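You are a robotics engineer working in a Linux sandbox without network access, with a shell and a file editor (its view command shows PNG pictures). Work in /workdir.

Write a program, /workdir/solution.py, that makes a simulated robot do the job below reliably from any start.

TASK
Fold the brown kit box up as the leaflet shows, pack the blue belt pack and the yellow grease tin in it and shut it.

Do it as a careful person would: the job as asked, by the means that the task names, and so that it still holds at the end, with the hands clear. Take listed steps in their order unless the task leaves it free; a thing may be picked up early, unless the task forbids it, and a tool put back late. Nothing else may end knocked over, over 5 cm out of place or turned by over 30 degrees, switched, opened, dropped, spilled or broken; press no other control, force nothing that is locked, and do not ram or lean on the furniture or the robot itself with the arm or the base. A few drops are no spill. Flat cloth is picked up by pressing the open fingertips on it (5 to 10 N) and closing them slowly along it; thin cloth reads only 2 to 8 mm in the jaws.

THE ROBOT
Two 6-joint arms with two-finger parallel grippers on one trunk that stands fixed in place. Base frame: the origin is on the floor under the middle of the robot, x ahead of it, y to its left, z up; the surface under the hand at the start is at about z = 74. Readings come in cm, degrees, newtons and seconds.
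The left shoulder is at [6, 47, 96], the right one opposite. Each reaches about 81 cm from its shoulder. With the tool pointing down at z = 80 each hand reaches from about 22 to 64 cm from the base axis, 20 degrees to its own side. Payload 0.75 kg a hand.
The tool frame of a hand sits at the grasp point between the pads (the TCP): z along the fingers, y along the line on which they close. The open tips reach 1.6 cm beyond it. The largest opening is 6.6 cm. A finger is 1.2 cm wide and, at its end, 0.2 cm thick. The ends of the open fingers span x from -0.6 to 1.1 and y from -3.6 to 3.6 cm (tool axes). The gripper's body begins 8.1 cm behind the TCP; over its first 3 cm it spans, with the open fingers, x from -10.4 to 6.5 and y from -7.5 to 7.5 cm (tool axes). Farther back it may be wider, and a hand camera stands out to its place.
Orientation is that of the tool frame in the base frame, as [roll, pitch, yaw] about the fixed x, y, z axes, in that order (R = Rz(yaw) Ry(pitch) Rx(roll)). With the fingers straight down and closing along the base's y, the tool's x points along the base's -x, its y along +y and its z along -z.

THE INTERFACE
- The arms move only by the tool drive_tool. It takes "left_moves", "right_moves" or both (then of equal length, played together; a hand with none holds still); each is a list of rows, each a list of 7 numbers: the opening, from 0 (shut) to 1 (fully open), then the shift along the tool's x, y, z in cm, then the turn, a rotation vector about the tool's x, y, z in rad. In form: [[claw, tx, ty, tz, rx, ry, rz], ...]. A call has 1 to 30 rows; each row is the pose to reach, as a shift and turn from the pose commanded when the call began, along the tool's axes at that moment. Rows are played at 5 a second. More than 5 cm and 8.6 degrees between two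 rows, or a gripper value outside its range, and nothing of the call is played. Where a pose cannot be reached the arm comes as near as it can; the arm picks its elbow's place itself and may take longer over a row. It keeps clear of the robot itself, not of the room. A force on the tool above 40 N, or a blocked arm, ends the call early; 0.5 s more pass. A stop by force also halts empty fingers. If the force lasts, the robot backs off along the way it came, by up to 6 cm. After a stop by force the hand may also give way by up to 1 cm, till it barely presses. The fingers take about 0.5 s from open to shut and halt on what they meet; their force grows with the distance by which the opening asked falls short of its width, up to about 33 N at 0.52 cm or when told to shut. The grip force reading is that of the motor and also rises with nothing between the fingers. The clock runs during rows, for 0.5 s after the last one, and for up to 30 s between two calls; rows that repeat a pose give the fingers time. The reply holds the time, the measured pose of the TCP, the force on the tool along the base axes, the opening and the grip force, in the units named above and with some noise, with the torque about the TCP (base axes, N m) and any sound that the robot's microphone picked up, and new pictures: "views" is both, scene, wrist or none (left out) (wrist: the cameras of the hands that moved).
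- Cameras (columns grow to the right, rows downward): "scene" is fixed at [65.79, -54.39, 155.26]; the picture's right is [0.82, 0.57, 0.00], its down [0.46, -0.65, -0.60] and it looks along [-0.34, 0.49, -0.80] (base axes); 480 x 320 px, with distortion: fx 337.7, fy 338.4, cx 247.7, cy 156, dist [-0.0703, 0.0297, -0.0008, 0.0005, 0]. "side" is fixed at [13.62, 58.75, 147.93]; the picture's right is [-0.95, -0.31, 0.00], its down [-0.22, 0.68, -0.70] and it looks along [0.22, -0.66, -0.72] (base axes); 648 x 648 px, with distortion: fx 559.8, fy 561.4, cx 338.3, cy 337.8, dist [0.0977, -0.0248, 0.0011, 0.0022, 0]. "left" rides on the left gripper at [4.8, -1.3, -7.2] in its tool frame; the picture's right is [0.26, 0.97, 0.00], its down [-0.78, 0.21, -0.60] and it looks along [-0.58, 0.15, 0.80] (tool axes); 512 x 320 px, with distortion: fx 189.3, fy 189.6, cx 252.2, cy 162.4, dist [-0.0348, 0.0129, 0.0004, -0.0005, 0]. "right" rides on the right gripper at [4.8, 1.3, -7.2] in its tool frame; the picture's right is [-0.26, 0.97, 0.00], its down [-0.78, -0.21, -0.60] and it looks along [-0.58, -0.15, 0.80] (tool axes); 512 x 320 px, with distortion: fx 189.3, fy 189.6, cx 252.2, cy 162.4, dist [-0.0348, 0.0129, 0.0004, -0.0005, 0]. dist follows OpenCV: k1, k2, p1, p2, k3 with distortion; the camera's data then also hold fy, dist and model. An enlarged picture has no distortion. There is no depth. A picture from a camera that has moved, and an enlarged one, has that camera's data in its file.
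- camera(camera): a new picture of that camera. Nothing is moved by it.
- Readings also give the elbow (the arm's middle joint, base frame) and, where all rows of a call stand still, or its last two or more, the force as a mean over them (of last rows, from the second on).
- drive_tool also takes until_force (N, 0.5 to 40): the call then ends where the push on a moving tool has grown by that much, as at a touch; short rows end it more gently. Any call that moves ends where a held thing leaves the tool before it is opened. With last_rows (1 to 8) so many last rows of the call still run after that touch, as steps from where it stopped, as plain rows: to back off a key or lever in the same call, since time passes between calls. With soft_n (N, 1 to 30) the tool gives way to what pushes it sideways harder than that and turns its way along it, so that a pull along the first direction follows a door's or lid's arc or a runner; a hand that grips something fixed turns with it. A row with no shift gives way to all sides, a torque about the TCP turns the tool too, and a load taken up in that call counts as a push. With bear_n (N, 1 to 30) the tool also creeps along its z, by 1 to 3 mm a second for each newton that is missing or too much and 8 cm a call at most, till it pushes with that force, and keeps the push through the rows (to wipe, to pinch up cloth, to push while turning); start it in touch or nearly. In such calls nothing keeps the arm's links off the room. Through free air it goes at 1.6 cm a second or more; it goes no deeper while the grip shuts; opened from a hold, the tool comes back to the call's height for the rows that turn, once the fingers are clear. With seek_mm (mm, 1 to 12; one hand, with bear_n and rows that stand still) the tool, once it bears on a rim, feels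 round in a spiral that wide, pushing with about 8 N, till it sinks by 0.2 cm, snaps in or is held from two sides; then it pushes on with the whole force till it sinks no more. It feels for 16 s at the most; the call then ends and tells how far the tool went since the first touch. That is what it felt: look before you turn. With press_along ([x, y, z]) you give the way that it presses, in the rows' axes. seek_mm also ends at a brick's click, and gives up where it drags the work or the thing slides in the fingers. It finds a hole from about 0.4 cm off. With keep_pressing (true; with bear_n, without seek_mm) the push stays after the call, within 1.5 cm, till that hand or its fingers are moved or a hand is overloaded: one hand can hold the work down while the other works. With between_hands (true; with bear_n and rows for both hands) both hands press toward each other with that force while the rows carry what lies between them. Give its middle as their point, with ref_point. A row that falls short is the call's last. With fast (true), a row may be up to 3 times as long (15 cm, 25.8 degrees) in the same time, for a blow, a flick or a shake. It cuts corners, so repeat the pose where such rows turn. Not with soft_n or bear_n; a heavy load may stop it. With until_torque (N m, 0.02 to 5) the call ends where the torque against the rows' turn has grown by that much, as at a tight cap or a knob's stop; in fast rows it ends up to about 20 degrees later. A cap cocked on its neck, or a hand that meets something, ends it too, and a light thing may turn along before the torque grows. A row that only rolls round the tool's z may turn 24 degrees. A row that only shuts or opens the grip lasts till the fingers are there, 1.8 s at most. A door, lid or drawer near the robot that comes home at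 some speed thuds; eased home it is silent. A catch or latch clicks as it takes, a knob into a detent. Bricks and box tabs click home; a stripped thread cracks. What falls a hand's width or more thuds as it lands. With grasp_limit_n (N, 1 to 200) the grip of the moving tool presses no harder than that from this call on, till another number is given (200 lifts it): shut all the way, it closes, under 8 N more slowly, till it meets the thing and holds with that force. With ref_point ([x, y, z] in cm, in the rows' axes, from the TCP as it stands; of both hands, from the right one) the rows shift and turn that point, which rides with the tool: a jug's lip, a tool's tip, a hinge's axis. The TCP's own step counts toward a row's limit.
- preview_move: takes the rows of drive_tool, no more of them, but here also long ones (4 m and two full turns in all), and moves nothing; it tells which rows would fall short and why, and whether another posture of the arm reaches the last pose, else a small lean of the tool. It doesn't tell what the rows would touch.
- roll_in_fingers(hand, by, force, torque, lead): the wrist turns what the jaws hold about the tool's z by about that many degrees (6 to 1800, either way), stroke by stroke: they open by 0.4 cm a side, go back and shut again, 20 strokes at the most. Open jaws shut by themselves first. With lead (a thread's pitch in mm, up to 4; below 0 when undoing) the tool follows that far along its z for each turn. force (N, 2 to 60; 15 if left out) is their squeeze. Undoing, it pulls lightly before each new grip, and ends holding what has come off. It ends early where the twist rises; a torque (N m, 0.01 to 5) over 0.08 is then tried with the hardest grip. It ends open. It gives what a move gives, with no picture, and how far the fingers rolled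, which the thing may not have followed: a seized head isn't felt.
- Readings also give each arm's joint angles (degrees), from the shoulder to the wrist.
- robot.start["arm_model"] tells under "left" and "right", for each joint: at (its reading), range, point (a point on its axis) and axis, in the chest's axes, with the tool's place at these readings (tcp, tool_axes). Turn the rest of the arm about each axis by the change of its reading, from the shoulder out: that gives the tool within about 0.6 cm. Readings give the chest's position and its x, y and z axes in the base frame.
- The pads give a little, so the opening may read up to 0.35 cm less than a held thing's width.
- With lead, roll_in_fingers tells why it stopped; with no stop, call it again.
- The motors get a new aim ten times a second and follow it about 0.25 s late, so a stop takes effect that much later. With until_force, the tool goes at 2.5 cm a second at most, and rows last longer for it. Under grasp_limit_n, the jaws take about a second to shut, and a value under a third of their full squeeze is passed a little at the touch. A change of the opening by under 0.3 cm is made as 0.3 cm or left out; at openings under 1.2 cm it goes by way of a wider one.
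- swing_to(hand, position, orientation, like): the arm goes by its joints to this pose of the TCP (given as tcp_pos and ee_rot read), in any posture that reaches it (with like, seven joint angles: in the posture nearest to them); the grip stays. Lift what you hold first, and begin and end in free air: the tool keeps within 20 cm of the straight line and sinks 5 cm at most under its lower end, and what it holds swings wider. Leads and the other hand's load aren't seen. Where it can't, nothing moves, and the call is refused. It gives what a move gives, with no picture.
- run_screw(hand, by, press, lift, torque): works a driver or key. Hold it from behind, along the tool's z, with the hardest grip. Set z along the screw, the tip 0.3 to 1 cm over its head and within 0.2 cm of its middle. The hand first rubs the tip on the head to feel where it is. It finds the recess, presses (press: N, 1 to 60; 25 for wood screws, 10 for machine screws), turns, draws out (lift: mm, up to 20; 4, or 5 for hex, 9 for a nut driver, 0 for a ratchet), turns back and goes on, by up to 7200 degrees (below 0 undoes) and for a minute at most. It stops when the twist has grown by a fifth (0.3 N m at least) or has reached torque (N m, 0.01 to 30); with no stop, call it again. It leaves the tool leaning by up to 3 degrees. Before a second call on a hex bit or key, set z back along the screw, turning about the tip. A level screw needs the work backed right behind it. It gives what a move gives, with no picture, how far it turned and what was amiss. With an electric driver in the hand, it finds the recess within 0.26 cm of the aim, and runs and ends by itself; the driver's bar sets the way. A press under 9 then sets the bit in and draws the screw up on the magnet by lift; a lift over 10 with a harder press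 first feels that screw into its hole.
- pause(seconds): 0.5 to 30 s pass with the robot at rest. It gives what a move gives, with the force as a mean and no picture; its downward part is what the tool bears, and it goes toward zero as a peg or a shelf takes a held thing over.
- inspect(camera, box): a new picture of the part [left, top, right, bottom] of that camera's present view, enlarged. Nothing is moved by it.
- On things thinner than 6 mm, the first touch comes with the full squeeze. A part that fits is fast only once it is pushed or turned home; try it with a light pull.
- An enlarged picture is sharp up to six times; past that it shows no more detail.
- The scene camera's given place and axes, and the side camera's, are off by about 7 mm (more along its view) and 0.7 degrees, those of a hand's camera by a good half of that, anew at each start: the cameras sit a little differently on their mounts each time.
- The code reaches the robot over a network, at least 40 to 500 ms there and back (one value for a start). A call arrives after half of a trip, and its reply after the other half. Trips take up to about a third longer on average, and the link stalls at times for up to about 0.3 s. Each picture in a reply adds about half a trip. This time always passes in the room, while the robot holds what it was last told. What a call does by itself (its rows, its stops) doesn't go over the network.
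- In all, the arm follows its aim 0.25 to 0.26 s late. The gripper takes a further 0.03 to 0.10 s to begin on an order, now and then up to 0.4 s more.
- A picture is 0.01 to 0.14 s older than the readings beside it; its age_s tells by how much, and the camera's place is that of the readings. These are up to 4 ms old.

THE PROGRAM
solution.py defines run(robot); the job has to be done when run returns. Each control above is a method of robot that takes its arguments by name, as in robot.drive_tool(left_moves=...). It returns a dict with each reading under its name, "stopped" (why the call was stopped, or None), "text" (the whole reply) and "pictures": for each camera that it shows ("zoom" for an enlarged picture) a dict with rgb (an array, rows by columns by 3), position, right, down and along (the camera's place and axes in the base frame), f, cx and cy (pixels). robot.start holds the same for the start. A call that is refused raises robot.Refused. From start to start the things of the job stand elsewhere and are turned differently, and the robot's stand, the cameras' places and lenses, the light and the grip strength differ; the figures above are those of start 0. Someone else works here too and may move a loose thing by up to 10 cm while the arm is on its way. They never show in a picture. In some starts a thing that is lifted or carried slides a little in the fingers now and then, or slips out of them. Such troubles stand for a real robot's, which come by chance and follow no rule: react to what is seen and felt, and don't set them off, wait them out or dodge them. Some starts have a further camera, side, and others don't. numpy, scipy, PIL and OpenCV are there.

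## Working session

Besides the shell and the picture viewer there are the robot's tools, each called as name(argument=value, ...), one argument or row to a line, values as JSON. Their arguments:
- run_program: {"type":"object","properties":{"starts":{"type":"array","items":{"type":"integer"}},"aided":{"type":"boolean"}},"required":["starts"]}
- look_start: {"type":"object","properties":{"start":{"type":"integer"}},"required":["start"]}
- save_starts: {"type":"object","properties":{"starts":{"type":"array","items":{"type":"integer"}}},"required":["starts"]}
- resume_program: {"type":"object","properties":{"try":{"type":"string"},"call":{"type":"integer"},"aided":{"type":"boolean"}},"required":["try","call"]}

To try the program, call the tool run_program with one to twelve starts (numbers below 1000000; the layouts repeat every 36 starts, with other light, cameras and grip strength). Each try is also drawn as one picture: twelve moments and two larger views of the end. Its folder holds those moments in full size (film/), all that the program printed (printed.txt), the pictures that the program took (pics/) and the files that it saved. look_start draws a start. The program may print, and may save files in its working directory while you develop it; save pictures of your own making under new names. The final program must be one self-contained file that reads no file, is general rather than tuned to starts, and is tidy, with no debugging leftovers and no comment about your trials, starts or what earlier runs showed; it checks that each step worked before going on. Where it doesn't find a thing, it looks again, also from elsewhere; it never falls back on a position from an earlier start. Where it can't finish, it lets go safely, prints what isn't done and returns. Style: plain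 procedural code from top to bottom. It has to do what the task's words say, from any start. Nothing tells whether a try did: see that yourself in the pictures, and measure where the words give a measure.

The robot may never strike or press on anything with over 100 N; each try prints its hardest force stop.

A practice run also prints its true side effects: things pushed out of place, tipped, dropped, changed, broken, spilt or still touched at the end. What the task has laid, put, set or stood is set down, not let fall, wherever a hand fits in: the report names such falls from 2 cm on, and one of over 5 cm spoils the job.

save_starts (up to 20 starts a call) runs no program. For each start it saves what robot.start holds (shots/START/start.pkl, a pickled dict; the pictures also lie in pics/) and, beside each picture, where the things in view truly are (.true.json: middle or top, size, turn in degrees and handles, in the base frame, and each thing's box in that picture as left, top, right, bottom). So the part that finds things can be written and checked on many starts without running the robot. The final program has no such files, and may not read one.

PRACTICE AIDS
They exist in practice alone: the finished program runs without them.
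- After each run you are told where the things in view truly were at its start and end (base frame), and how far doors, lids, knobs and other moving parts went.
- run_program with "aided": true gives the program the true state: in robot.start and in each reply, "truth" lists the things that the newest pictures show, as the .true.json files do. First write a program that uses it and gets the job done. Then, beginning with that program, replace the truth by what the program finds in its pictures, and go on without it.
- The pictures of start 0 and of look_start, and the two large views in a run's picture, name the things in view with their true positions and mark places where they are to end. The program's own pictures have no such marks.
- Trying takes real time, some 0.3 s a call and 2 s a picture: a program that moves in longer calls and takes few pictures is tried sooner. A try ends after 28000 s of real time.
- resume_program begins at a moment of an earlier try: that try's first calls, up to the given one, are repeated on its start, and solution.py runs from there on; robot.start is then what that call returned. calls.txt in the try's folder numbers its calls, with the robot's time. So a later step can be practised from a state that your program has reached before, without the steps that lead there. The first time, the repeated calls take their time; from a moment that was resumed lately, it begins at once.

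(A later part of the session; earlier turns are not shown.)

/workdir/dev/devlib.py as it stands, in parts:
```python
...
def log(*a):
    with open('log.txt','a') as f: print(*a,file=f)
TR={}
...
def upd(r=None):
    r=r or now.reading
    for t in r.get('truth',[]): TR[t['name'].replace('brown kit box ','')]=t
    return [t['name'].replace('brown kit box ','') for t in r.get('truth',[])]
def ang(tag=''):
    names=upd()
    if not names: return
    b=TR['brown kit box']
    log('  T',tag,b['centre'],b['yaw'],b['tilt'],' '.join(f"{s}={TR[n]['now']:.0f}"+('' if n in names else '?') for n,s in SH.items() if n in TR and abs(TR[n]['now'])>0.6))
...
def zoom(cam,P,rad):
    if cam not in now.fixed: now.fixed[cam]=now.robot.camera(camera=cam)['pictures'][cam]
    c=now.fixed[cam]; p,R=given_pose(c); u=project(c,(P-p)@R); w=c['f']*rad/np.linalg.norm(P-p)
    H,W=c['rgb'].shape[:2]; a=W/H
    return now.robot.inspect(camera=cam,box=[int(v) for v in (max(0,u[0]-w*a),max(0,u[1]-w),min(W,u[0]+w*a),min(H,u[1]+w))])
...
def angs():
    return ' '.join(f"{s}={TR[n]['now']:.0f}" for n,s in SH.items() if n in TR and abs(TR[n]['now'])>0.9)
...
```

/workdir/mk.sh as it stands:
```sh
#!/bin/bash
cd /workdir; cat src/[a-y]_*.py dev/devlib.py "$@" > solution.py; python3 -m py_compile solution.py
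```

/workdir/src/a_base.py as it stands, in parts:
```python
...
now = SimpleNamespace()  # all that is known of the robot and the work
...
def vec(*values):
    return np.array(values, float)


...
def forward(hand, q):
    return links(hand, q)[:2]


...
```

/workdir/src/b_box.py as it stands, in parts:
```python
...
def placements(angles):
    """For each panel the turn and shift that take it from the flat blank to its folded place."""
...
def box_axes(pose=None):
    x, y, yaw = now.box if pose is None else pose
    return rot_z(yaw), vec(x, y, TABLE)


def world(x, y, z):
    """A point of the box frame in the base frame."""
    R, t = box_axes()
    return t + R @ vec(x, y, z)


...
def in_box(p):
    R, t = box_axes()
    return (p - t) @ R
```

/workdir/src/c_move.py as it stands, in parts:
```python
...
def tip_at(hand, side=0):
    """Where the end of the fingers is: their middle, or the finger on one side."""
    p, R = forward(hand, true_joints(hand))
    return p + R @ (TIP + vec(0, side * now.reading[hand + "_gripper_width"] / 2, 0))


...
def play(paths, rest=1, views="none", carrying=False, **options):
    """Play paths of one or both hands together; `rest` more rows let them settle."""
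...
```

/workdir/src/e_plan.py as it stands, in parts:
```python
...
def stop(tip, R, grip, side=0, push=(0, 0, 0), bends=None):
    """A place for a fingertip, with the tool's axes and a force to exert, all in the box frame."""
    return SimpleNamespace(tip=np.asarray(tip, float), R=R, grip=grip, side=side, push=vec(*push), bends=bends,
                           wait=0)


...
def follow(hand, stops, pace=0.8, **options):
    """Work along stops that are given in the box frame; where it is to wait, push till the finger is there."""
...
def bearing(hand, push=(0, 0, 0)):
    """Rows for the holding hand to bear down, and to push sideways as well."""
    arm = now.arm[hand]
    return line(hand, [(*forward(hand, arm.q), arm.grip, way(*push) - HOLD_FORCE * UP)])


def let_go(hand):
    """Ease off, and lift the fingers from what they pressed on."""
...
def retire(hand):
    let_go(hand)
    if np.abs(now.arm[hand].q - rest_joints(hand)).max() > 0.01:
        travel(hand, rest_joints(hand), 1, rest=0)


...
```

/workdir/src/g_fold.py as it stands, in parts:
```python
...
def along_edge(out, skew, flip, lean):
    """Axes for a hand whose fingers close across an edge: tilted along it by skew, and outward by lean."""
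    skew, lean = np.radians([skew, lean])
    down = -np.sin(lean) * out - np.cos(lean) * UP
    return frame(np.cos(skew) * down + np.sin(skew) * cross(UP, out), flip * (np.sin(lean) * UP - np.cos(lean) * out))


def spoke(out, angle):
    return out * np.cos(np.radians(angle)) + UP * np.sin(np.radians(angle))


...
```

```bash
cd /workdir && cat src/g_fold.py dev/devlib.py
```

```text
# ---------------------------------------------------------------- folding

PRISE_FORCE = 12


def along_edge(out, skew, flip, lean):
    """Axes for a hand whose fingers close across an edge: tilted along it by skew, and outward by lean."""
    skew, lean = np.radians([skew, lean])
    down = -np.sin(lean) * out - np.cos(lean) * UP
    return frame(np.cos(skew) * down + np.sin(skew) * cross(UP, out), flip * (np.sin(lean) * UP - np.cos(lean) * out))


def spoke(out, angle):
    return out * np.cos(np.radians(angle)) + UP * np.sin(np.radians(angle))


def width_of(name):
    panel = PANELS[name]
    return ((panel.outline - panel.pivot[:2]) @ panel.out[:2]).max()


def attitudes(name, shifts, leans):
    """Places along a crease and attitudes of the hand: a cost, the place, the axes and the outer finger."""
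    panel = PANELS[name]
    for shift, skew, lean, side in product(shifts, (0, 12, -12, 24, -24, 36, -36, 48, -48), leans, (1, -1)):
        R = along_edge(panel.out, skew, -side, lean)
        root = panel.pivot * (1, 1, 0) + shift * panel.axis + UP * tip_drop(R)
        yield abs(skew) / 120 + abs(lean - leans[0]) / 40 + abs(shift) / 15, root, R, side


def prise_ways(name, shifts, run_up=0.8):
    out, width = PANELS[name].out, width_of(name)
    for cost, root, R, side in attitudes(name, shifts, (7, 14)):
        yield cost, [stop(root + out * (width + run_up) + 0.3 * UP, R, 1, side, bends={}),
                     stop(root + out * (width + 0.8), R, 1, side, -2.5 * UP),
                     stop(root + out * width, R, 1, side, -6 * out - 2 * UP),
                     stop(root + width * spoke(out, 20), R, 1, side, -PRISE_FORCE * out, {name: 20}),
                     stop(root + width * spoke(out, 60), R, 1, side, bends={name: 60})]


def prise_once(hand, name, stops, top):
    """Press a fingertip against a flat panel's cut edge and lift it by friction; tell how high it got."""
    out, width, R, side = PANELS[name].out, width_of(name), stops[0].R, stops[0].side
    holder = OTHER[hand]
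    approach(hand, stops[0], 1.2)
    follow(hand, stops[:3], 0.5)
    root = in_box(tip_at(hand, side)) - width * out
    reached = 0
    for angles in ([0], [4, 8, 12, 16], range(21, 37, 5), range(42, top + 1, 6)):
        arc = [stop(root + width * spoke(out, a), R, 1, side,
                    -PRISE_FORCE * np.interp(a, (45, 75), (1, 0.3)) * spoke(out, 0.9 * a)
                    + (min(a / 4, 3.5) - (a == 0)) * spoke(out, a + 90)) for a in angles]
        counter = 0.5 * PRISE_FORCE * out * np.cos(np.radians(angles[-1]))
        if not play({hand: line(hand, [in_world(s) for s in arc], 0.6), holder: bearing(holder, counter)}, rest=0):
            raise Trouble("a hand was stopped: " + now.reading["stopped"])
        here = in_box(tip_at(hand, side))
        along, high = (here - root) @ out, (here - root)[2]
        upd(); log('   prise',angles[-1],here-root,round(np.hypot(along,high)-width,2),angs())
        if np.hypot(along, high) < width - 1:
            break
        reached = np.degrees(np.arctan2(high, along))
    clear = stops[0].tip + 0.2 * out + UP * (high + 0.3)
    back = [in_world(stop(p, R, 1, side)) for p in (here + 0.3 * (clear - here), clear)]
    play({hand: line(hand, back), holder: bearing(holder)}, rest=0)
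    return reached


def prise(name, ways, places, top=48):
    plan = set_up(ways, places); told(plan); sync()
    for _ in range(6):
        if prise_once(plan.hand, name, plan.stops, top) > 0.7 * top:
            sync(); ang('prised')
            return
        sync()
    raise Trouble("a panel can't be lifted")


def crease_ways(name, shifts, most):
    """Get a finger under a lifted panel and turn it well past upright, so that it springs back to about there."""
    out, width = PANELS[name].out, width_of(name)
    for cost, root, R, side in attitudes(name, shifts, (10, 0, 22)):
        def at(radius, angle, rise, push=(0, 0, 0), bends=None):
            return stop(root + radius * spoke(out, angle) + UP * rise, R, 1, side, push, bends)

        stops = [at(width + 0.9, 0, 0.35, bends={})]
        stops += [at(width, a, -1.4, -3 * out, {name: a} if a == 90 else None) for a in range(20, 91, 14)]
        stops += [at(width - 1.6, a, 0.6 * np.sin(np.radians(a - 90)), a / 30 * spoke(out, a + 90),
                     {name: a} if a == most else None) for a in np.linspace(90, most, 6)[1:]]
        stops[-1].wait = 4
        yield cost, stops + [at(width, most - 25, 0.6), at(width, 115, 2.2, bends={name: 90})]


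def ear_ways(name, most=150):
    """Take an ear between the pads and turn it round its crease. Past square the jaws are eased to a fork,
    so that the hand needn't turn all the way and may lean."""
    _, s, end = name

    def radial(angle):
        return vec(-s * np.sin(np.radians(angle)), end * np.cos(np.radians(angle)), 0)

    for lean, side in product((0, 14), (1, -1)):
        def at(angle, width, rise=0, push=0, bends=None):
            heading = np.clip(angle, 10, 125)
            across = radial(heading + 90)
            tilt = np.radians(lean * np.clip((angle - 100) / 40, 0, 1))
            R = frame(np.sin(tilt) * across - np.cos(tilt) * UP, -side * across)
            tip = vec(9.15 * s, 7.32 * end, 2.9 + rise) + 3.9 * radial(angle) + 0.6 * radial(heading)
            if angle > 100:
                return stop(tip - across * CARD / 2, R, width / OPENING, side, push * radial(angle + 90), bends)
            return stop(tip, R, width / OPENING, 0, push * across, bends)

        first = now.angles[name]
        stops = [at(first, 4, 3.5, bends={}), at(first, 4, bends={name: first}), at(max(first, 10), 0)]
        stops += [at(a, 0, 0, 1.5, {name: a} if a in (50, 100) else None) for a in (25, 50, 75, 100) if a > first]
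        stops += [at(115, 1.4, 0, 1.5), at(132, 1.4, 0, 2), at(most, 1.4, 0, 2.5, {name: most, ("side", s): 90}),
                  at(120, 1.4), at(92, 1.4), at(92, 0), at(92, 0, -0.6), at(90, 2, -0.6), at(90, 2, 3.5, bends={name: 90})]
        stops[-7].wait = 3
        yield lean / 40, stops


def roll_ways():
    """Turn the inner wall over the ears with one finger while the other backs the front wall; then squeeze."""
    out = vec(0, -1, 0)
    for skew, flip in product((0, 12, -12, 24, -24), (1, -1)):
        def at(y, z, lean, width, push=(0, 0), bends=None):
            R = along_edge(out, skew, flip, lean)
            return stop((0, y, z + tip_drop(R)), R, width / OPENING, flip, (0, *push),
                        bends and dict(zip(("front", "top", "inner"), bends)))

        yield abs(skew) / 60, [
            at(-15.5, 1.0, 28, 0, bends=(30, 30, 30)), at(-12.5, 1.2, 28, 0), at(-10.8, 2.6, 28, 0, (3, 1)),
            at(-9.0, 3.8, 28, 0, (4, 1)),
            at(-8.0, 5.4, 28, 0, (5, 0), (90, 12, 12)),
            at(-8.0, 6.8, 28, 0, (4, 0)), at(-7.0, 7.8, 25, 5.4, (3, 0)), at(-5.4, 8.0, 25, 5.4, (2, -1)),
            at(-3.9, 7.2, 25, 5.4, (2, -2)), at(-3.2, 5.8, 25, 5.2, (3, -3), (90, 45, 45)),
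            at(-3.5, 4.0, 14, 4.5, (2, -3)), at(-4.3, 2.6, 0, 3.5, (0, -2)), at(-5.6, 1.8, 0, 2.2),
            at(-6.9, 1.5, 0, 0.9, bends=(90, 90, 90)), at(-7.1, 1.5, 0, 0.5), at(-6.3, 1.5, 0, 2.2),
            at(-6.3, 7, 0, 2.2, bends=(90, 90, 90))]


FLOOR_PLACES = [(x, y, 0) for x in (-6, -4, -2, 0, 2, 4, 6) for y in (-6, -3, 0, 3, 6)]


LID_PLACES = [(x, y, 0) for x in (-6, -4, -2, 0, 2, 4, 6) for y in (16.5, 19, 22, 25)]


import pickle, time
np.set_printoptions(precision=2, suppress=True, linewidth=200)
LOG=[]
def log(*a):
    with open('log.txt','a') as f: print(*a,file=f)
TR={}
KEY={'left side':('side',-1),'right side':('side',1),'left front ear':('ear',-1,-1),'right front ear':('ear',1,-1),'left back ear':('ear',-1,1),'right back ear':('ear',1,1),'front wall':'front','wall top':'top','inner wall':'inner','back wall':'back','lid':'lid','left lid wing':('wing',-1),'right lid wing':('wing',1),'lid flap':'flap'}
SH={'left side':'LS','right side':'RS','left front ear':'LF','right front ear':'RF','left back ear':'LB','right back ear':'RB','front wall':'FW','wall top':'WT','inner wall':'IW','back wall':'BW','lid':'LID','left lid wing':'LW','right lid wing':'RW','lid flap':'FL'}
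def upd(r=None):
    r=r or now.reading
    for t in r.get('truth',[]): TR[t['name'].replace('brown kit box ','')]=t
    return [t['name'].replace('brown kit box ','') for t in r.get('truth',[])]
def ang(tag=''):
    names=upd()
    if not names: return
    b=TR['brown kit box']
    log('  T',tag,b['centre'],b['yaw'],b['tilt'],' '.join(f"{s}={TR[n]['now']:.0f}"+('' if n in names else '?') for n,s in SH.items() if n in TR and abs(TR[n]['now'])>0.6))
def truebox():
    upd(); b=TR['brown kit box']; c=vec(*b['centre'][:2]); yaw=np.radians(b['yaw'])
    num=0;den=0
    pl=placements({KEY[n]:TR[n]['now'] if n in TR else 0 for n in KEY})
    for n in ('left side','right side','front wall','back wall','lid','inner wall'):
        if n in upd():
            R,t=pl[KEY[n]]; m=rot_z(yaw)@(R@PANELS[KEY[n]].pivot+t); d=vec(*TR[n]['pivot'][:2])-c
            num+=m[0]*d[1]-m[1]*d[0]; den+=m[:2]@m[:2]
    return vec(*c,yaw+(num/den if den>150 else 0))
def show(tag,hand,side=0):
    r=now.reading; arm=now.arm[hand]; p,R=forward(hand,arm.q); want=p+R@(TIP+vec(0,side*r[hand+'_gripper_width']/2,0))
    log(tag,hand[0],'want',in_box(want),'is',in_box(tip_at(hand,side)),'dq',np.degrees(true_joints(hand)-arm.q).round(1),'F',np.round(vec(*r.get(hand+'_mean force',r[hand+'_force']))@box_axes()[0]),'w',r[hand+'_gripper_width'],r['stopped'] or '')
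def zoom(cam,P,rad):
    if cam not in now.fixed: now.fixed[cam]=now.robot.camera(camera=cam)['pictures'][cam]
    c=now.fixed[cam]; p,R=given_pose(c); u=project(c,(P-p)@R); w=c['f']*rad/np.linalg.norm(P-p)
    H,W=c['rgb'].shape[:2]; a=W/H
    return now.robot.inspect(camera=cam,box=[int(v) for v in (max(0,u[0]-w*a),max(0,u[1]-w),min(W,u[0]+w*a),min(H,u[1]+w))])
def begin(robot):
    now.robot=robot; now.reading=robot.start
    now.fixed={k:v for k,v in robot.start.get('pictures',{}).items() if k in('scene','side')}
    now.arm={h:SimpleNamespace(offset=np.zeros(6),grip=1.0,hold=None) for h in HANDS}
    now.angles={n:0.0 for n in PANELS}
    for h in HANDS: take_over(h)
OFF={25:{'left':[0.9,0.37,-0.49,-3.18,0.51,3.35],'right':[0.58,-0.19,0.13,0.29,-1.25,1.31]},8:{'left':[-1.32,-0.23,-0.34,3.13,1.46,-1.07],'right':[-0.34,-0.45,0.73,1.23,-1.01,-3.72]}}
def cheat(s):
    for h in HANDS:
        now.arm[h].offset=np.radians(OFF[s][h]); now.arm[h].q=true_joints(h)
_play=play
def play(paths,*a,**kw):
    if a: log('   (resumed after slip stop)')
    ok=_play(paths,*a,**kw); r=now.reading
    for h in paths:
        a=now.arm[h]; q=read_joints(h)
        LOG.append(dict(h=h,t=r['time'],cmd=inverse(h,*a.commanded,q),q=q,F=r[h+'_force'],T=r[h+'_ft_torque'],mean=r.get(h+'_mean force'),drift=a.drift.copy(),push=a.push.copy(),want=a.q-a.offset))
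    if not ok: log('STOPPED',r['stopped'],r['text'][:300])
    return ok
def dump(): pickle.dump(LOG,open('data.pkl','wb'))
def sync():
    now.box=truebox()
    for n,k in KEY.items():
        if n in TR: now.angles[k]=TR[n]['now']
    for n in ('blue belt pack','yellow grease tin'):
        if n in TR and 'centre' in TR[n]: now.things[n]=SimpleNamespace(centre=vec(*TR[n]['centre']),yaw=np.radians(TR[n]['yaw']),size=vec(*TR[n]['size']))
def told(plan):
    log('plan',plan.hand,'cost',round(plan.cost,2),'gap',round(plan.gap,1),'first',plan.stops[0].tip,'z',plan.stops[0].R[:,2],'x',plan.stops[0].R[:,0],'hold',plan.hold.tip,plan.hold.R[:,2])
def doit(plan,chunk=2,pics=(),pace=.6,go=True):
    h=plan.hand
    if go: told(plan); sync(); approach(h,plan.stops[0],above=0.1)
    for i in range(0,len(plan.stops),chunk):
        follow(h,plan.stops[i:i+chunk],pace,rest=0); upd(); s=plan.stops[min(i+chunk,len(plan.stops))-1]
        upd(); log(' ',i,'want',s.tip,'off',in_box(tip_at(h,s.side))-s.tip,'w',now.reading[h+'_gripper_width'],[l for l in now.reading['text'].split('\n') if 'click' in l or 'sound' in l or 'hear' in l],angs())
        if i in pics: zoom('scene',world(0,0,3),16)
    sync(); ang('done')
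def angs():
    return ' '.join(f"{s}={TR[n]['now']:.0f}" for n,s in SH.items() if n in TR and abs(TR[n]['now'])>0.9)
def run(robot):
    begin(robot); cheat(25); now.things={}
    for n,v in globals().get('INIT',{}).items(): TR[n]={'now':v}
    sync(); log(now.box)
    now.leaflet=SimpleNamespace(foot=vec(63,0,74),axes=np.column_stack([vec(0,-1,0),vec(.34,0,.94),vec(-.94,0,.34)]))
    try: exp()
    finally: dump()
def tipzoom(h,side,w=45):
    c=now.robot.start['pictures'][h] if 'pictures' in now.robot.start and h in now.robot.start['pictures'] else None
    u=(252+side*0+ (85 if side>0 else -75)+(-0 if h=='left' else 0),0)
    pos=vec(4.81,1.3*SIGN[h],-7.22); sg=-SIGN[h]
    A=np.column_stack([[0.2565*sg,0.9666,0],[-0.7753,0.2059*sg,-0.5971],[-0.5772,0.153*sg,0.8022]])
    u=project(c,(TIP+vec(0,side*3.3,0)-pos)@A)
    return now.robot.inspect(camera=h,box=[int(u[0]-w),int(u[1]-w*.625),int(u[0]+w),int(u[1]+w*.625)])
```

```bash
cd /workdir && cat dev/e20.py dev/e22.py dev/e23.py dev/e24.py dev/e25.py
```

```text
def exp():
    drag(vec(40.5,1,0)); sync(); log(now.box)
    for s in (1,-1):
        n=('side',s)
        prise(n,prise_ways(n,(0,-3,3)),FLOOR_PLACES)
        doit(set_up(crease_ways(n,(0,-3,3,-5,5),163),FLOOR_PLACES),chunk=20)
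    for k in HANDS: retire(k)
    log('MARK',now.reading['time'])
    for e in (-1,1):
      for s in (1,-1):
        doit(set_up(ear_ways(('ear',s,e)),FLOOR_PLACES),chunk=3 if e<0 else 20)
    for k in HANDS: retire(k)
    log('MARK',now.reading['time'])
    prise('inner',prise_ways('inner',(0,-2,2)),FLOOR_PLACES,top=72)
    doit(set_up(crease_ways('inner',(0,),120),FLOOR_PLACES),chunk=20)
    log('MARK',now.reading['time'])
    prise('front',prise_ways('front',(0,),4.5),FLOOR_PLACES,top=72)
    log('MARK',now.reading['time'])
    doit(set_up(roll_ways(),FLOOR_PLACES),chunk=1,pics=(4,8,11))
    for k in HANDS: retire(k)
    zoom('scene',world(0,0,3),16)
INIT={'left side':89,'right side':89,'left front ear':90,'right front ear':90,'left back ear':84,'right back ear':85,'wall top':86,'inner wall':71,'front wall':88}
def exp():
    out=vec(0,-1,0)
    R0=box_axes()[0].T@forward('right',now.arm['right'].q)[1]
    flip=1 if R0[1,1]>0 else -1
    def at(y,z,lean,width,push=(0,0)):
        R=along_edge(out,0,flip,lean)
        return stop((0,y,z+tip_drop(R)),R,width/OPENING,flip,(0,*push))
    play({'left':bearing('left')})
    st=[at(-5.0,2.0,0,2.9),at(-5.0,0.6,0,2.9,(0,-2)),at(-6.3,0.6,0,1.6,(0,-2)),at(-6.9,0.6,0,0.9,(-2,-2)),at(-7.3,0.6,0,0,(-2,-2)),at(-6.3,0.6,0,2.2),at(-6.3,6.5,0,2.2),at(-7.0,6.5,0,0),at(-7.0,5.7,0,0,(0,-5)),at(-7.0,5.7,0,0,(0,-12)),at(-7.0,5.7,0,0,(0,-20)),at(-7.0,5.7,0,0,(0,-28)),at(-7.0,6.5,0,0)]
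    for i,s in enumerate(st):
        follow('right',[s],1.0,rest=1); n=upd()
        log('want',s.tip,s.push,'off',in_box(tip_at('right',s.side))-s.tip,'w',now.reading['right_gripper_width'],now.reading['right_grip_force'],[l for l in now.reading['text'].split('\n') if 'click' in l or 'sound' in l or 'hear' in l],[TR[k]['now'] if k in n else None for k in ('front wall','wall top','inner wall')],TR['brown kit box']['centre'])
        if i in(4,6,12): zoom('scene',world(4,-7,2),6); robot_cam('left')
    for k in HANDS: retire(k)
    zoom('scene',world(0,0,3),16)
def robot_cam(h):
    now.robot.inspect(camera=h,box=[0,0,512,320])
INIT={'left side':89,'right side':89,'left front ear':90,'right front ear':90,'left back ear':84,'right back ear':85,'wall top':90,'inner wall':90,'front wall':90}
def exp():
    drag(vec(41,-8,0.05)); sync(); log(now.box)
    for s in (1,-1):
        n=('wing',s); sh=[-s*d for d in (0,2,4)]
        prise(n,prise_ways(n,sh),LID_PLACES,top=60)
        doit(set_up(crease_ways(n,sh,162),LID_PLACES),chunk=20)
    log('MARK',now.reading['time'])
    P=[p for p in LID_PLACES if p[1]>18]
    prise('flap',prise_ways('flap',(0,-3,3)),P,top=60)
    doit(set_up(crease_ways('flap',(0,-3,3,-5,5),178),P),chunk=20)
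    for k in HANDS: retire(k)
    log('MARK',now.reading['time'])
    zoom('scene',world(0,10,3),20)
INIT={'left side':89,'right side':89,'left front ear':90,'right front ear':90,'left back ear':84,'right back ear':85,'wall top':90,'inner wall':90,'front wall':90,'left lid wing':89,'right lid wing':93,'lid flap':101}
def heard(): return [l for l in now.reading['text'].split('\n') if 'hear' in l]
def pack(name,target):
    th=now.things.pop(name); c=in_box(th.centre); yaw=th.yaw-now.box[2]
    trees=card_trees(); best=(np.inf,)
    rnd=th.size[0]<6
    for hand in HANDS:
      for h0 in (np.radians(np.arange(0,360,30)) if rnd else (yaw,yaw+np.pi)):
        for h1 in np.radians(np.arange(0,360,30) if rnd else (target[2],target[2]+180)):
          for skew in (0,15,-15,30,-30):
            def at(p,h,z,w):
                R=along_edge(rot_z(h)[:,1],skew,1,0)
                return stop(vec(p[0],p[1],z+tip_drop(R))+R[:,2]*(1,1,0)*0.9,R,w/OPENING,bends={})
            st=[at(c,h0,7,6.6),at(c,h0,.3,6.6),at(target,h1,7,4.8),at(target,h1,.6,5.8)]
            cost=rate(hand,st,[[trees]]*4,0)[0]+abs(skew)/60
            if cost<best[0]: best=cost,hand,st
    cost,hand,st=best; log('pack',name,cost,hand,st[0].R[:,2])
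    approach(hand,st[0],0.1); follow(hand,st[1:2],1.0)
    p,R,_,_=in_world(st[1]); play({hand:line(hand,[(p,R,0)])},rest=3); log('w',now.reading[hand+'_gripper_width'])
    for s in st: s.grip=0
    follow(hand,[st[0],st[2],st[3]],1.2,carrying=True)
    st[3].grip=st[2].grip=5.8/OPENING
    follow(hand,[st[3],st[2]],1.0); retire(hand); sync(); log(in_box(now.things[name].centre))
def lid_point(b,l,rho,out=0.15):
    A,t=placements({**now.angles,'back':b,'lid':l})['lid']
    return A@vec(0,12.96+rho,0.15-out)+t
def exp():
    pack('blue belt pack',(-3.2,0.5,90)); pack('yellow grease tin',(3.8,0.5,0))
    log('MARK',now.reading['time'])
    out=vec(0,-1,0)
    R=along_edge(out,0,1,30)
    if inverse('right',*in_world(stop((0,-7.4,5.7),R,0))[:2])[5]**2>3: R=along_edge(out,0,-1,30)
    s=stop((0,-7.4,5.6+tip_drop(R)),R,0)
    approach('right',s); follow('right',[s],.5); play({'right':bearing('right',(0,6,0))}); now.arm['right'].hold=s
    log('hold',in_box(tip_at('right')))
    out=vec(0,1,0); hand='left'
    side=min((1,-1),key=lambda k: joint_cost(inverse(hand,*in_world(stop((0,28,0),along_edge(out,12,-k,14),1,k))[:2])))
    R=along_edge(out,0,-side,14); root=vec(0,7.65,tip_drop(R)); W=19.75
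    st=[stop(root+out*(W+.8)+.3*UP,R,1,side),stop(root+out*(W+.8),R,1,side,-2.5*UP),stop(root+out*W,R,1,side,-5*out-2*UP)]
    approach(hand,st[0],1.2); follow(hand,st,.5); root=in_box(tip_at(hand,side))-W*out
    for angles in ([0],[1,2,3,5],[8,12,16],[20,25,30],[36,42,48],[54,60,66,72]):
        follow(hand,[stop(root+W*spoke(out,a),R,1,side,-np.interp(a,(8,30,60),(8,4,1.5))*spoke(out,a)+(min(a/2,1.3)-(a==0))*spoke(out,a+90)) for a in angles],.8,rest=0)
        upd(); d=in_box(tip_at(hand,side))-root; log('lift',angles[-1],d,round(np.linalg.norm(d)-W,2),angs().split('IW')[1],TR['brown kit box']['centre'],TR['brown kit box']['tilt'])
    follow(hand,[stop(root+W*spoke(out,55),R,1,side),stop(root+(W+3)*spoke(out,35),R,1,side)],1); sync(); log('MARK',now.reading['time'],angs().split('IW')[1])
    zoom('scene',world(0,8,5),18)
    R=along_edge(out,0,-side,38)
    st=[stop((0,27,9),R,0),stop((0,22,4.5),R,0)]+[stop(lid_point(b,l,8,.35),R,0,0,2*spoke(out,b+l+90)+(0,-1.5*(b==90),0)) for b,l in((25,5),(40,10),(55,10),(70,10),(82,12),(90,18),(90,30),(90,40),(90,50),(90,60),(90,70),(90,78),(90,84),(90,90))]
    for i,s in enumerate(st):
        follow(hand,[s],1,rest=0); upd(); log(i,s.tip,in_box(tip_at(hand))-s.tip,angs().split('IW')[1],TR['brown kit box']['centre'],TR['brown kit box']['tilt'],heard())
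        if i in (10,12): zoom('scene',world(0,0,5),14)
    let_go('right'); retire('right')
    for f in (6,12,20):
        follow(hand,[stop(lid_point(90,90,8,.35),R,0,0,-f*UP)]); upd(); log(f,angs().split('IW')[1],heard())
    follow(hand,[stop(lid_point(90,90,8,3),R,0)]); upd(); log(f,angs().split('IW')[1],heard())
    retire(hand); zoom('scene',world(0,0,5),14); ang('end')
    now.reading=now.robot.pause(seconds=10); ang('end')
INIT={'left side':89,'right side':89,'left front ear':90,'right front ear':90,'left back ear':84,'right back ear':85,'wall top':90,'inner wall':90,'front wall':90,'left lid wing':89,'right lid wing':93,'lid flap':101}
def heard(): return [l for l in now.reading['text'].split('\n') if 'hear' in l]
def pack(name,target):
    th=now.things.pop(name); c=in_box(th.centre); yaw=th.yaw-now.box[2]
    trees=card_trees(); best=(np.inf,)
    rnd=th.size[0]<6
    for hand in HANDS:
      for h0 in (np.radians(np.arange(0,360,30)) if rnd else (yaw,yaw+np.pi)):
        for h1 in np.radians(np.arange(0,360,30) if rnd else (target[2],target[2]+180)):
          for skew in (0,15,-15,30,-30):
            def at(p,h,z,w):
                R=along_edge(rot_z(h)[:,1],skew,1,0)
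                return stop(vec(p[0],p[1],z+tip_drop(R))+R[:,2]*(1,1,0)*0.9,R,w/OPENING,bends={})
            st=[at(c,h0,7,6.6),at(c,h0,.3,6.6),at(target,h1,7,4.8),at(target,h1,.6,5.8)]
            cost=rate(hand,st,[[trees]]*4,0)[0]+abs(skew)/60
            if cost<best[0]: best=cost,hand,st
    cost,hand,st=best; log('pack',name,cost,hand,st[0].R[:,2])
    approach(hand,st[0],0.1); follow(hand,st[1:2],1.0)
    p,R,_,_=in_world(st[1]); play({hand:line(hand,[(p,R,0)])},rest=3); log('w',now.reading[hand+'_gripper_width'])
    for s in st: s.grip=0
    follow(hand,[st[0],st[2],st[3]],1.2,carrying=True)
    st[3].grip=st[2].grip=5.8/OPENING
    follow(hand,[st[3],st[2]],1.0); retire(hand); sync(); log(in_box(now.things[name].centre))
def lid_point(b,l,rho,out=0.15):
    A,t=placements({**now.angles,'back':b,'lid':l})['lid']
    return A@vec(0,12.96+rho,0.15-out)+t
def exp():
    play({'right':bearing('right',(0,6,0))}); now.arm['right'].hold=1
    out=vec(0,1,0); hand='left'
    R=box_axes()[0].T@forward(hand,now.arm[hand].q)[1]; side=1 if R[1,1]>0 else -1
    root=vec(0,7.65,tip_drop(R)); W=19.7
    follow(hand,[stop(root+W*spoke(out,a),R,1,side,1.3*spoke(out,a+90)) for a in (76,80,84)],.8,rest=12); upd(); log(angs().split('IW')[1])
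    follow(hand,[stop(root+W*spoke(out,a),R,1,side) for a in (70,56,42)]+[stop(root+W*spoke(out,42)+vec(0,1.2,0),R,1,side),stop(root+W*spoke(out,42)+vec(0,1.2,7),R,1,side)],1); sync(); log('MARK',now.reading['time'],angs().split('IW')[1])
    zoom('scene',world(0,8,5),18)
    R=along_edge(out,0,-side,38)
    st=[stop((0,30,18),R,0),stop((0,27,9),R,0),stop((0,22,4.5),R,0)]+[stop(lid_point(b,l,8,.35),R,0,0,2*spoke(out,b+l+90)+(0,-1.5*(b==90),0)) for b,l in((25,5),(40,10),(55,10),(70,10),(82,12),(90,18),(90,30),(90,40),(90,50),(90,60),(90,70),(90,78),(90,84),(90,90))]
    for i,s in enumerate(st):
        follow(hand,[s],1,rest=0); upd(); log(i,s.tip,in_box(tip_at(hand))-s.tip,angs().split('IW')[1],TR['brown kit box']['centre'],TR['brown kit box']['tilt'],heard())
        if i in (11,13): zoom('scene',world(0,0,5),14)
    let_go('right'); retire('right')
    for f in (6,12,20):
        follow(hand,[stop(lid_point(90,90,8,.35),R,0,0,-f*UP)]); upd(); log(f,angs().split('IW')[1],heard())
    follow(hand,[stop(lid_point(90,90,8,3),R,0)]); upd(); log(f,angs().split('IW')[1],heard())
    retire(hand); zoom('scene',world(0,0,5),14); ang('end')
    now.reading=now.robot.pause(seconds=10); ang('end')
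```

```bash
cd /workdir && cat runs/037_start25/log.txt; cat runs/038_start25/log.txt; grep -n "63[0-9]\.\|62[5-9]\." runs/037_start25/calls.txt | head; tail -50 runs/037_start25/calls.txt | cut -c1-150 | head -40; ls runs/037_start25 runs/037_start25/film
```

```text
[42.3 -6.1  0.1]
pack blue belt pack 1.534128616997104 right [-0.47  0.16 -0.87]
w 4.61
[-3.37  0.45  1.3 ]
pack yellow grease tin 0.714689260160998 right [-0.   -0.26 -0.97]
w 4.45
[3.55 0.34 1.3 ]
MARK 636.0
hold [ 0.06 -7.41  5.51]
lift 0 [ 0.02 19.63  0.01] -0.12 =90 LW=89 RW=93 FL=101 [42.3, -6.0, 74.1] 0
lift 5 [ 0.1  19.54  1.79] -0.13 =90 BW=3 LID=4 LW=89 RW=93 FL=101 [42.3, -6.1, 74.1] 0
lift 16 [ 0.16 18.76  5.68] -0.15 =90 BW=10 LID=10 LW=89 RW=93 FL=101 [42.3, -6.1, 74.1] 0
lift 30 [ 0.13 16.94  9.89] -0.13 =90 BW=20 LID=13 LW=89 RW=93 FL=101 [42.3, -6.1, 74.1] 0
lift 48 [ 0.11 13.2  14.58] -0.08 =90 BW=38 LID=14 LW=89 RW=93 FL=101 [42.3, -6.0, 74.1] 0
lift 72 [ 0.06  6.15 18.76] -0.0 =90 BW=62 LID=13 LW=89 RW=93 FL=101 [42.3, -6.0, 74.1] 0
MARK 662.4 =90 BW=15 LID=-2 LW=89 RW=93 FL=101
0 [ 0. 27.  9.] [-0.05  0.02 -0.11] =90 BW=15 LID=-2 LW=89 RW=93 FL=101 [42.3, -6.0, 74.1] 0 []
1 [ 0.  22.   4.5] [ 0.    0.09 -0.07] =90 BW=8 LID=-4 LW=89 RW=93 FL=115 [42.3, -6.0, 74.1] 0 []
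2 [ 0.   19.57  6.09] [ 0.11 -0.24  0.37] =90 BW=14 LID=-3 LW=89 RW=93 FL=101 [42.3, -6.0, 74.1] 0 []
3 [ 0.   17.13  9.47] [-0.03 -0.15  0.33] =90 BW=14 LID=-3 LW=89 RW=93 FL=101 [42.3, -6.0, 74.1] 0 []
4 [ 0.   14.39 11.6 ] [-0.09 -0.26  0.57] =90 BW=14 LID=-3 LW=89 RW=93 FL=101 [42.3, -6.0, 74.1] 0 []
5 [ 0.   11.2  12.96] [-0.17 -0.28  0.2 ] =90 BW=14 LID=-3 LW=89 RW=93 FL=101 [42.3, -6.0, 74.1] 0 []
6 [ 0.    8.18 13.41] [-0.16 -0.17  0.04] =90 BW=14 LID=-3 LW=89 RW=93 FL=101 [42.3, -6.0, 74.1] 0 []
7 [ 0.    5.51 13.18] [-0.42 -0.41  0.03] =90 BW=14 LID=-3 LW=89 RW=93 FL=101 [42.3, -6.0, 74.1] 0 []
8 [ 0.    3.95 12.56] [-0.38 -0.42 -0.01] =90 BW=14 LID=-3 LW=89 RW=93 FL=101 [42.3, -6.0, 74.1] 0 []
9 [ 0.    2.78 11.81] [-0.47 -0.35 -0.09] =90 BW=14 LID=-3 LW=89 RW=93 FL=101 [42.3, -6.0, 74.1] 0 []
10 [ 0.    1.75 10.87] [-0.33 -0.25  0.04] =90 BW=14 LID=-3 LW=89 RW=93 FL=101 [42.3, -6.0, 74.1] 0 []
11 [0.   0.9  9.76] [-0.38 -0.23  0.  ] =90 BW=14 LID=-3 LW=89 RW=93 FL=101 [42.3, -6.0, 74.1] 0 []
12 [0.   0.25 8.53] [-0.33 -0.25 -0.02] =90 BW=14 LID=-3 LW=89 RW=93 FL=101 [42.3, -6.0, 74.1] 0 []
13 [ 0.   -0.1   7.47] [-0.37 -0.11 -0.13] =90 BW=14 LID=-3 LW=89 RW=93 FL=101 [42.3, -6.0, 74.1] 0 []
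14 [ 0.   -0.27  6.64] [-0.28 -0.06 -0.11] =90 BW=14 LID=-3 LW=89 RW=93 FL=101 [42.3, -6.0, 74.1] 0 []
15 [ 0.   -0.35  5.81] [-0.25 -0.04 -0.18] =90 BW=14 LID=-3 LW=89 RW=93 FL=101 [42.3, -6.0, 74.1] 0 []
6 =90 BW=14 LID=-3 LW=89 RW=93 FL=101 []
12 =90 BW=14 LID=-3 LW=89 RW=93 FL=101 []
20 =90 BW=14 LID=-3 LW=89 RW=93 FL=101 []
20 =90 BW=14 LID=-3 LW=89 RW=93 FL=101 []
  T end [42.3, -6.0, 74.1] 6.0 0 LS=89 RS=89? LF=90 RF=90 LB=84 RB=85? FW=90 WT=90 IW=90 BW=14 LID=-3 LW=89 RW=93 FL=101
  T end [42.3, -6.0, 74.1] 6.0 0 LS=89 RS=89? LF=90 RF=90 LB=84 RB=85? FW=90 WT=90 IW=90 BW=14 LID=-3 LW=89 RW=93 FL=101
[42.3 -6.1  0.1]
=90 BW=19 LID=-2 LW=89 RW=93 FL=100
MARK 672.1 =90 BW=19 LID=-2 LW=89 RW=93 FL=100
0 [ 0. 30. 18.] [ 0.12 -0.07  0.25] =90 BW=19 LID=-2 LW=89 RW=93 FL=100 [42.3, -6.0, 74.1] 0 []
1 [ 0. 27.  9.] [-0.12  0.14 -0.19] =90 BW=19 LID=-2 LW=89 RW=93 FL=100 [42.3, -6.0, 74.1] 0 []
2 [ 0.  22.   4.5] [-0.1  -0.01 -0.02] =90 BW=9 LID=-4 LW=89 RW=93 FL=120 [42.3, -6.0, 74.1] 0 []
3 [ 0.   19.57  6.09] [-0.05 -0.18  0.41] =90 BW=15 LID=-3 LW=89 RW=93 FL=101 [42.3, -6.0, 74.1] 0 []
4 [ 0.   17.13  9.47] [-0.04 -0.25  0.41] =90 BW=15 LID=-3 LW=89 RW=93 FL=101 [42.3, -6.0, 74.1] 0 []
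5 [ 0.   14.39 11.6 ] [-0.05 -0.34  0.64] =90 BW=15 LID=-3 LW=89 RW=93 FL=101 [42.3, -6.0, 74.1] 0 []
6 [ 0.   11.2  12.96] [-0.18 -0.25  0.09] =90 BW=15 LID=-3 LW=89 RW=93 FL=101 [42.3, -6.0, 74.1] 0 []
7 [ 0.    8.18 13.41] [-0.16 -0.25  0.01] =90 BW=15 LID=-3 LW=89 RW=93 FL=101 [42.3, -6.0, 74.1] 0 []
8 [ 0.    5.51 13.18] [-0.45 -0.38  0.11] =90 BW=15 LID=-3 LW=89 RW=93 FL=101 [42.3, -6.0, 74.1] 0 []
9 [ 0.    3.95 12.56] [-0.4  -0.32  0.03] =90 BW=15 LID=-3 LW=89 RW=93 FL=101 [42.3, -6.0, 74.1] 0 []
10 [ 0.    2.78 11.81] [-0.4  -0.31 -0.08] =90 BW=15 LID=-3 LW=89 RW=93 FL=101 [42.3, -6.0, 74.1] 0 []
11 [ 0.    1.75 10.87] [-0.27 -0.21 -0.08] =90 BW=15 LID=-3 LW=89 RW=93 FL=101 [42.3, -6.0, 74.1] 0 []
12 [0.   0.9  9.76] [-0.12 -0.15 -0.12] =90 BW=15 LID=-3 LW=89 RW=93 FL=101 [42.3, -6.0, 74.1] 0 []
13 [0.   0.25 8.53] [-0.19 -0.19 -0.2 ] =90 BW=15 LID=-3 LW=89 RW=93 FL=101 [42.3, -6.0, 74.1] 0 []
14 [ 0.   -0.1   7.47] [-0.17 -0.19 -0.21] =90 BW=15 LID=-3 LW=89 RW=93 FL=101 [42.3, -6.0, 74.1] 0 []
15 [ 0.   -0.27  6.64] [-0.18 -0.15 -0.21] =90 BW=15 LID=-3 LW=89 RW=93 FL=101 [42.3, -6.0, 74.1] 0 []
16 [ 0.   -0.35  5.81] [-0.19 -0.16 -0.29] =90 BW=15 LID=-3 LW=89 RW=93 FL=101 [42.3, -6.0, 74.1] 0 []
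6 =90 BW=15 LID=-3 LW=89 RW=93 FL=101 []
12 =90 BW=15 LID=-3 LW=89 RW=93 FL=101 []
20 =90 BW=15 LID=-3 LW=89 RW=93 FL=101 []
20 =90 BW=15 LID=-3 LW=89 RW=93 FL=101 []
  T end [42.3, -5.9, 74.1] 6.0 0 LS=89 RS=89? LF=90 RF=90 LB=84 RB=85? FW=90 WT=90 IW=90 BW=15 LID=-3 LW=89 RW=93 FL=101
  T end [42.3, -5.9, 74.1] 6.0 0 LS=89 RS=89? LF=90 RF=90 LB=84 RB=85? FW=90 WT=90 IW=90 BW=15 LID=-3 LW=89 RW=93 FL=101
277:277 627.4 s drive_tool
278:278 629.4 s drive_tool
279:279 632.4 s drive_tool
280:280 636.0 s drive_tool
281:281 639.2 s drive_tool
272 607.8 s drive_tool
273 611.8 s drive_tool
274 616.3 s drive_tool
275 618.4 s drive_tool
276 620.8 s drive_tool
277 627.4 s drive_tool
278 629.4 s drive_tool
279 632.4 s drive_tool
280 636.0 s drive_tool
281 639.2 s drive_tool
282 640.6 s drive_tool
283 642.3 s drive_tool
284 645.4 s drive_tool
285 647.3 s drive_tool
286 648.1 s drive_tool
287 649.5 s drive_tool
288 651.3 s drive_tool
289 653.5 s drive_tool
290 655.8 s drive_tool
291 658.8 s drive_tool
292 662.4 s drive_tool
293 662.4 s camera
294 662.6 s inspect
295 664.6 s drive_tool
296 666.6 s drive_tool
297 667.7 s drive_tool
298 669.3 s drive_tool
299 670.9 s drive_tool
300 672.3 s drive_tool
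301 673.6 s drive_tool
302 674.8 s drive_tool
303 675.8 s drive_tool
304 676.8 s drive_tool
305 677.8 s drive_tool
306 677.8 s inspect
307 678.8 s drive_tool
308 679.8 s drive_tool
309 679.9 s inspect
310 680.9 s drive_tool
311 681.6 s drive_tool
runs/037_start25:
calls.txt
data.pkl
film
film.png
log.txt
pics
printed.txt
solution.py

runs/037_start25/film:
00_414s.png
01_436s.png
02_460s.png
03_485s.png
04_511s.png
05_539s.png
06_571s.png
07_604s.png
08_639s.png
09_662s.png
10_708s.png
11_708s.png
```

View /workdir/start0/pics/000_scene.png

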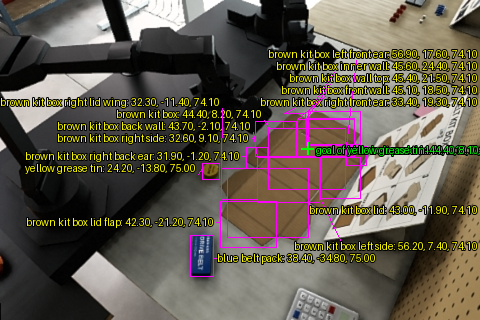

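```bash
cd /workdir && cat > dev/e26.py <<'EOF'
INIT={'left side':89,'right side':89,'left front ear':90,'right front ear':90,'left back ear':84,'right back ear':85,'wall top':90,'inner wall':90,'front wall':90,'left lid wing':89,'right lid wing':93,'lid flap':101}
def heard(): return [l for l in now.reading['text'].split('\n') if 'hear' in l]
def lid_point(b,l,rho,out=0.15):
    A,t=placements({**now.angles,'back':b,'lid':l})['lid']
    return A@vec(0,12.96+rho,0.15-out)+t
def exp():
    play({'right':bearing('right',(0,6,0))}); now.arm['right'].hold=1
    out=vec(0,1,0); hand='left'
    R=box_axes()[0].T@forward(hand,now.arm[hand].q)[1]; side=1 if R[1,1]>0 else -1
    def at(b,l,rho,lean,grip=1,off=.2,f=1.5,back=0):
        return stop(lid_point(b,l,rho,off),along_edge(out,0,-side,lean),grip,side,f*spoke(out,b+l+90)-back*out)
    st=[at(45,13,13.5,20,off=.5),at(55,13,12,24,off=.5),at(65,13,11,26),at(76,13,10.5,26),at(86,14,10.5,26),at(90,22,10.5,26),at(90,34,10,26),at(90,46,9.5,26),at(90,58,9,26,.5),at(90,66,9,26,0),at(90,72,9,26,0),at(90,78,9,26,0),at(90,84,9,26,0,f=3)]
    for i,s in enumerate(st):
        follow(hand,[s],1,rest=1); upd(); log(i,s.tip,in_box(tip_at(hand,side))-s.tip,angs(),TR['brown kit box']['centre'],TR['brown kit box']['tilt'],heard())
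        if i in (7,9,11): zoom('scene',world(0,0,5),14)
    let_go('right'); retire('right')
    for f in (4,8,12,20):
        follow(hand,[at(90,90,10,26,0,f=f)]); upd(); log(f,angs(),in_box(tip_at(hand)),heard())
    follow(hand,[at(90,90,10,26,0,off=3,f=0)]); upd(); log(f,angs(),heard())
    zoom('scene',world(0,0,5),14)
    retire(hand); zoom('scene',world(0,0,5),14); ang('end')
    now.reading=now.robot.pause(seconds=10); ang('end')
EOF
./mk.sh dev/e26.py
```

```text
(no output)
```

resume_program(
  try="037_start25",
  call=290,
  aided=true,
)

```text
start 25: the program ran to its end; ended at 703 s after 31 calls; force stops 0; side effects: none; picture: runs/039_start25/film.png
truly, at the start (base frame, cm): brown kit box middle [39.1, 0.1, 74.1], turned 5.0 degrees; blue belt pack middle [40.2, -23.3, 75.0], turned -13.0 degrees; brown kit box inside top [39.1, 0.2, 74.3], turned 5.0 degrees; yellow grease tin middle [42.7, -32.7, 75.0], turned 32.0 degrees; brown kit box back wall middle [38.2, 10.3, 74.1], turned to -0.0 degrees (shut 90.0, open 0.0); brown kit box left side middle [27.4, -1.0, 74.1], turned to 0.0 degrees (shut 90.0, open 0.0); brown kit box left back ear middle [26.4, 9.2, 74.1], turned to 0.0 degrees (shut 90.0, open 0.0); brown kit box front wall middle [40.1, -10.2, 74.1], turned to -0.0 degrees (shut 90.0, open 0.0); brown kit box lid middle [37.3, 20.1, 74.1], turned to 0.0 degrees (shut 90.0, open 0.0); brown kit box right side middle [50.9, 1.2, 74.1], turned to 0.0 degrees (shut 90.0, open 0.0); brown kit box right back ear middle [49.9, 11.4, 74.1], turned to 0.0 degrees (shut 90.0, open 0.0); brown kit box left front ear middle [28.3, -11.2, 74.1], turned to -0.0 degrees (shut 90.0, open 0.0); brown kit box left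 lid wing middle [26.5, 19.4, 74.1], turned to 0.0 degrees (shut 90.0, open 0.0); brown kit box wall top middle [40.4, -13.2, 74.1], turned to -0.0 degrees (shut 90.0, open 0.0); brown kit box inner wall middle [40.6, -16.1, 74.1], turned to -0.0 degrees (shut 90.0, open 0.0); brown kit box right lid wing middle [47.9, 21.4, 74.1], turned to 0.0 degrees (shut 90.0, open 0.0)
truly, at the end (base frame, cm): brown kit box middle [42.4, -6.1, 74.1], turned 5.0 degrees; blue belt pack middle [38.9, -7.9, 75.3], turned -79.0 degrees; brown kit box inside top [42.4, -5.9, 74.3], turned 5.0 degrees; yellow grease tin middle [45.9, -5.4, 75.3], turned 122.0 degrees; brown kit box lid flap middle [40.9, 10.6, 88.9], turned to 101.3 degrees (shut 90.0, open 0.0); brown kit box left front ear middle [36.8, -13.9, 76.8], turned to 89.6 degrees (shut 90.0, open 0.0); brown kit box lid middle [41.0, 9.7, 81.9], turned to 50.2 degrees (shut 90.0, open 0.0); brown kit box wall top middle [43.1, -13.4, 79.5], turned to 89.2 degrees (shut 90.0, open 0.0); brown kit box left lid wing middle [32.4, 7.3, 83.1], turned to 89.2 degrees (shut 90.0, open 0.0); brown kit box front wall middle [43.1, -13.7, 76.8], turned to 89.5 degrees (shut 90.0, open 0.0); brown kit box inner wall middle [43.0, -13.0, 76.8], turned to 90.0 degrees (shut 90.0, open 0.0); brown kit box right lid wing middle [49.6, 8.8, 83.1], turned to 93.4 degrees (shut 90.0, open 0.0); brown kit box left side middle [33.2, -6.9, 76.8], turned to 89.2 degrees (shut 90.0, open 0.0); brown kit box right front ear middle [49.3, -12.8, 76.8], turned to 89.6 degrees (shut 90.0, open 0.0); brown kit box back wall middle [41.5, 4.1, 74.8], turned to 14.5 degrees (shut 90.0, open 0.0); brown kit box right side middle [51.5, -5.2, 76.8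], turned to 89.2 degrees (shut 90.0, open 0.0)
truly, parts that move: brown kit box back wall turns from 90 (shut) to 0 (open) degrees: -0 at the start, -0 to 38.5 on the way, 14.5 at the end; brown kit box left side turns from 90 (shut) to 0 (open) degrees: 0 at the start, 0 to 89.3 on the way, 89.2 at the end; brown kit box left back ear turns from 90 (shut) to 0 (open) degrees: 0 at the start, 0 to 129.6 on the way, 129.6 at the end; brown kit box front wall turns from 90 (shut) to 0 (open) degrees: -0 at the start, -0 to 90.5 on the way, 89.5 at the end; brown kit box lid turns from 90 (shut) to 0 (open) degrees: 0 at the start, 0 to 106.9 on the way, 50.2 at the end; brown kit box right side turns from 90 (shut) to 0 (open) degrees: 0 at the start, 0 to 89.3 on the way, 89.2 at the end; brown kit box right back ear turns from 90 (shut) to 0 (open) degrees: 0 at the start, 0 to 156.3 on the way, 88.3 at the end; brown kit box left front ear turns from 90 (shut) to 0 (open) degrees: -0 at the start, -0 to 90 on the way, 89.6 at the end
```

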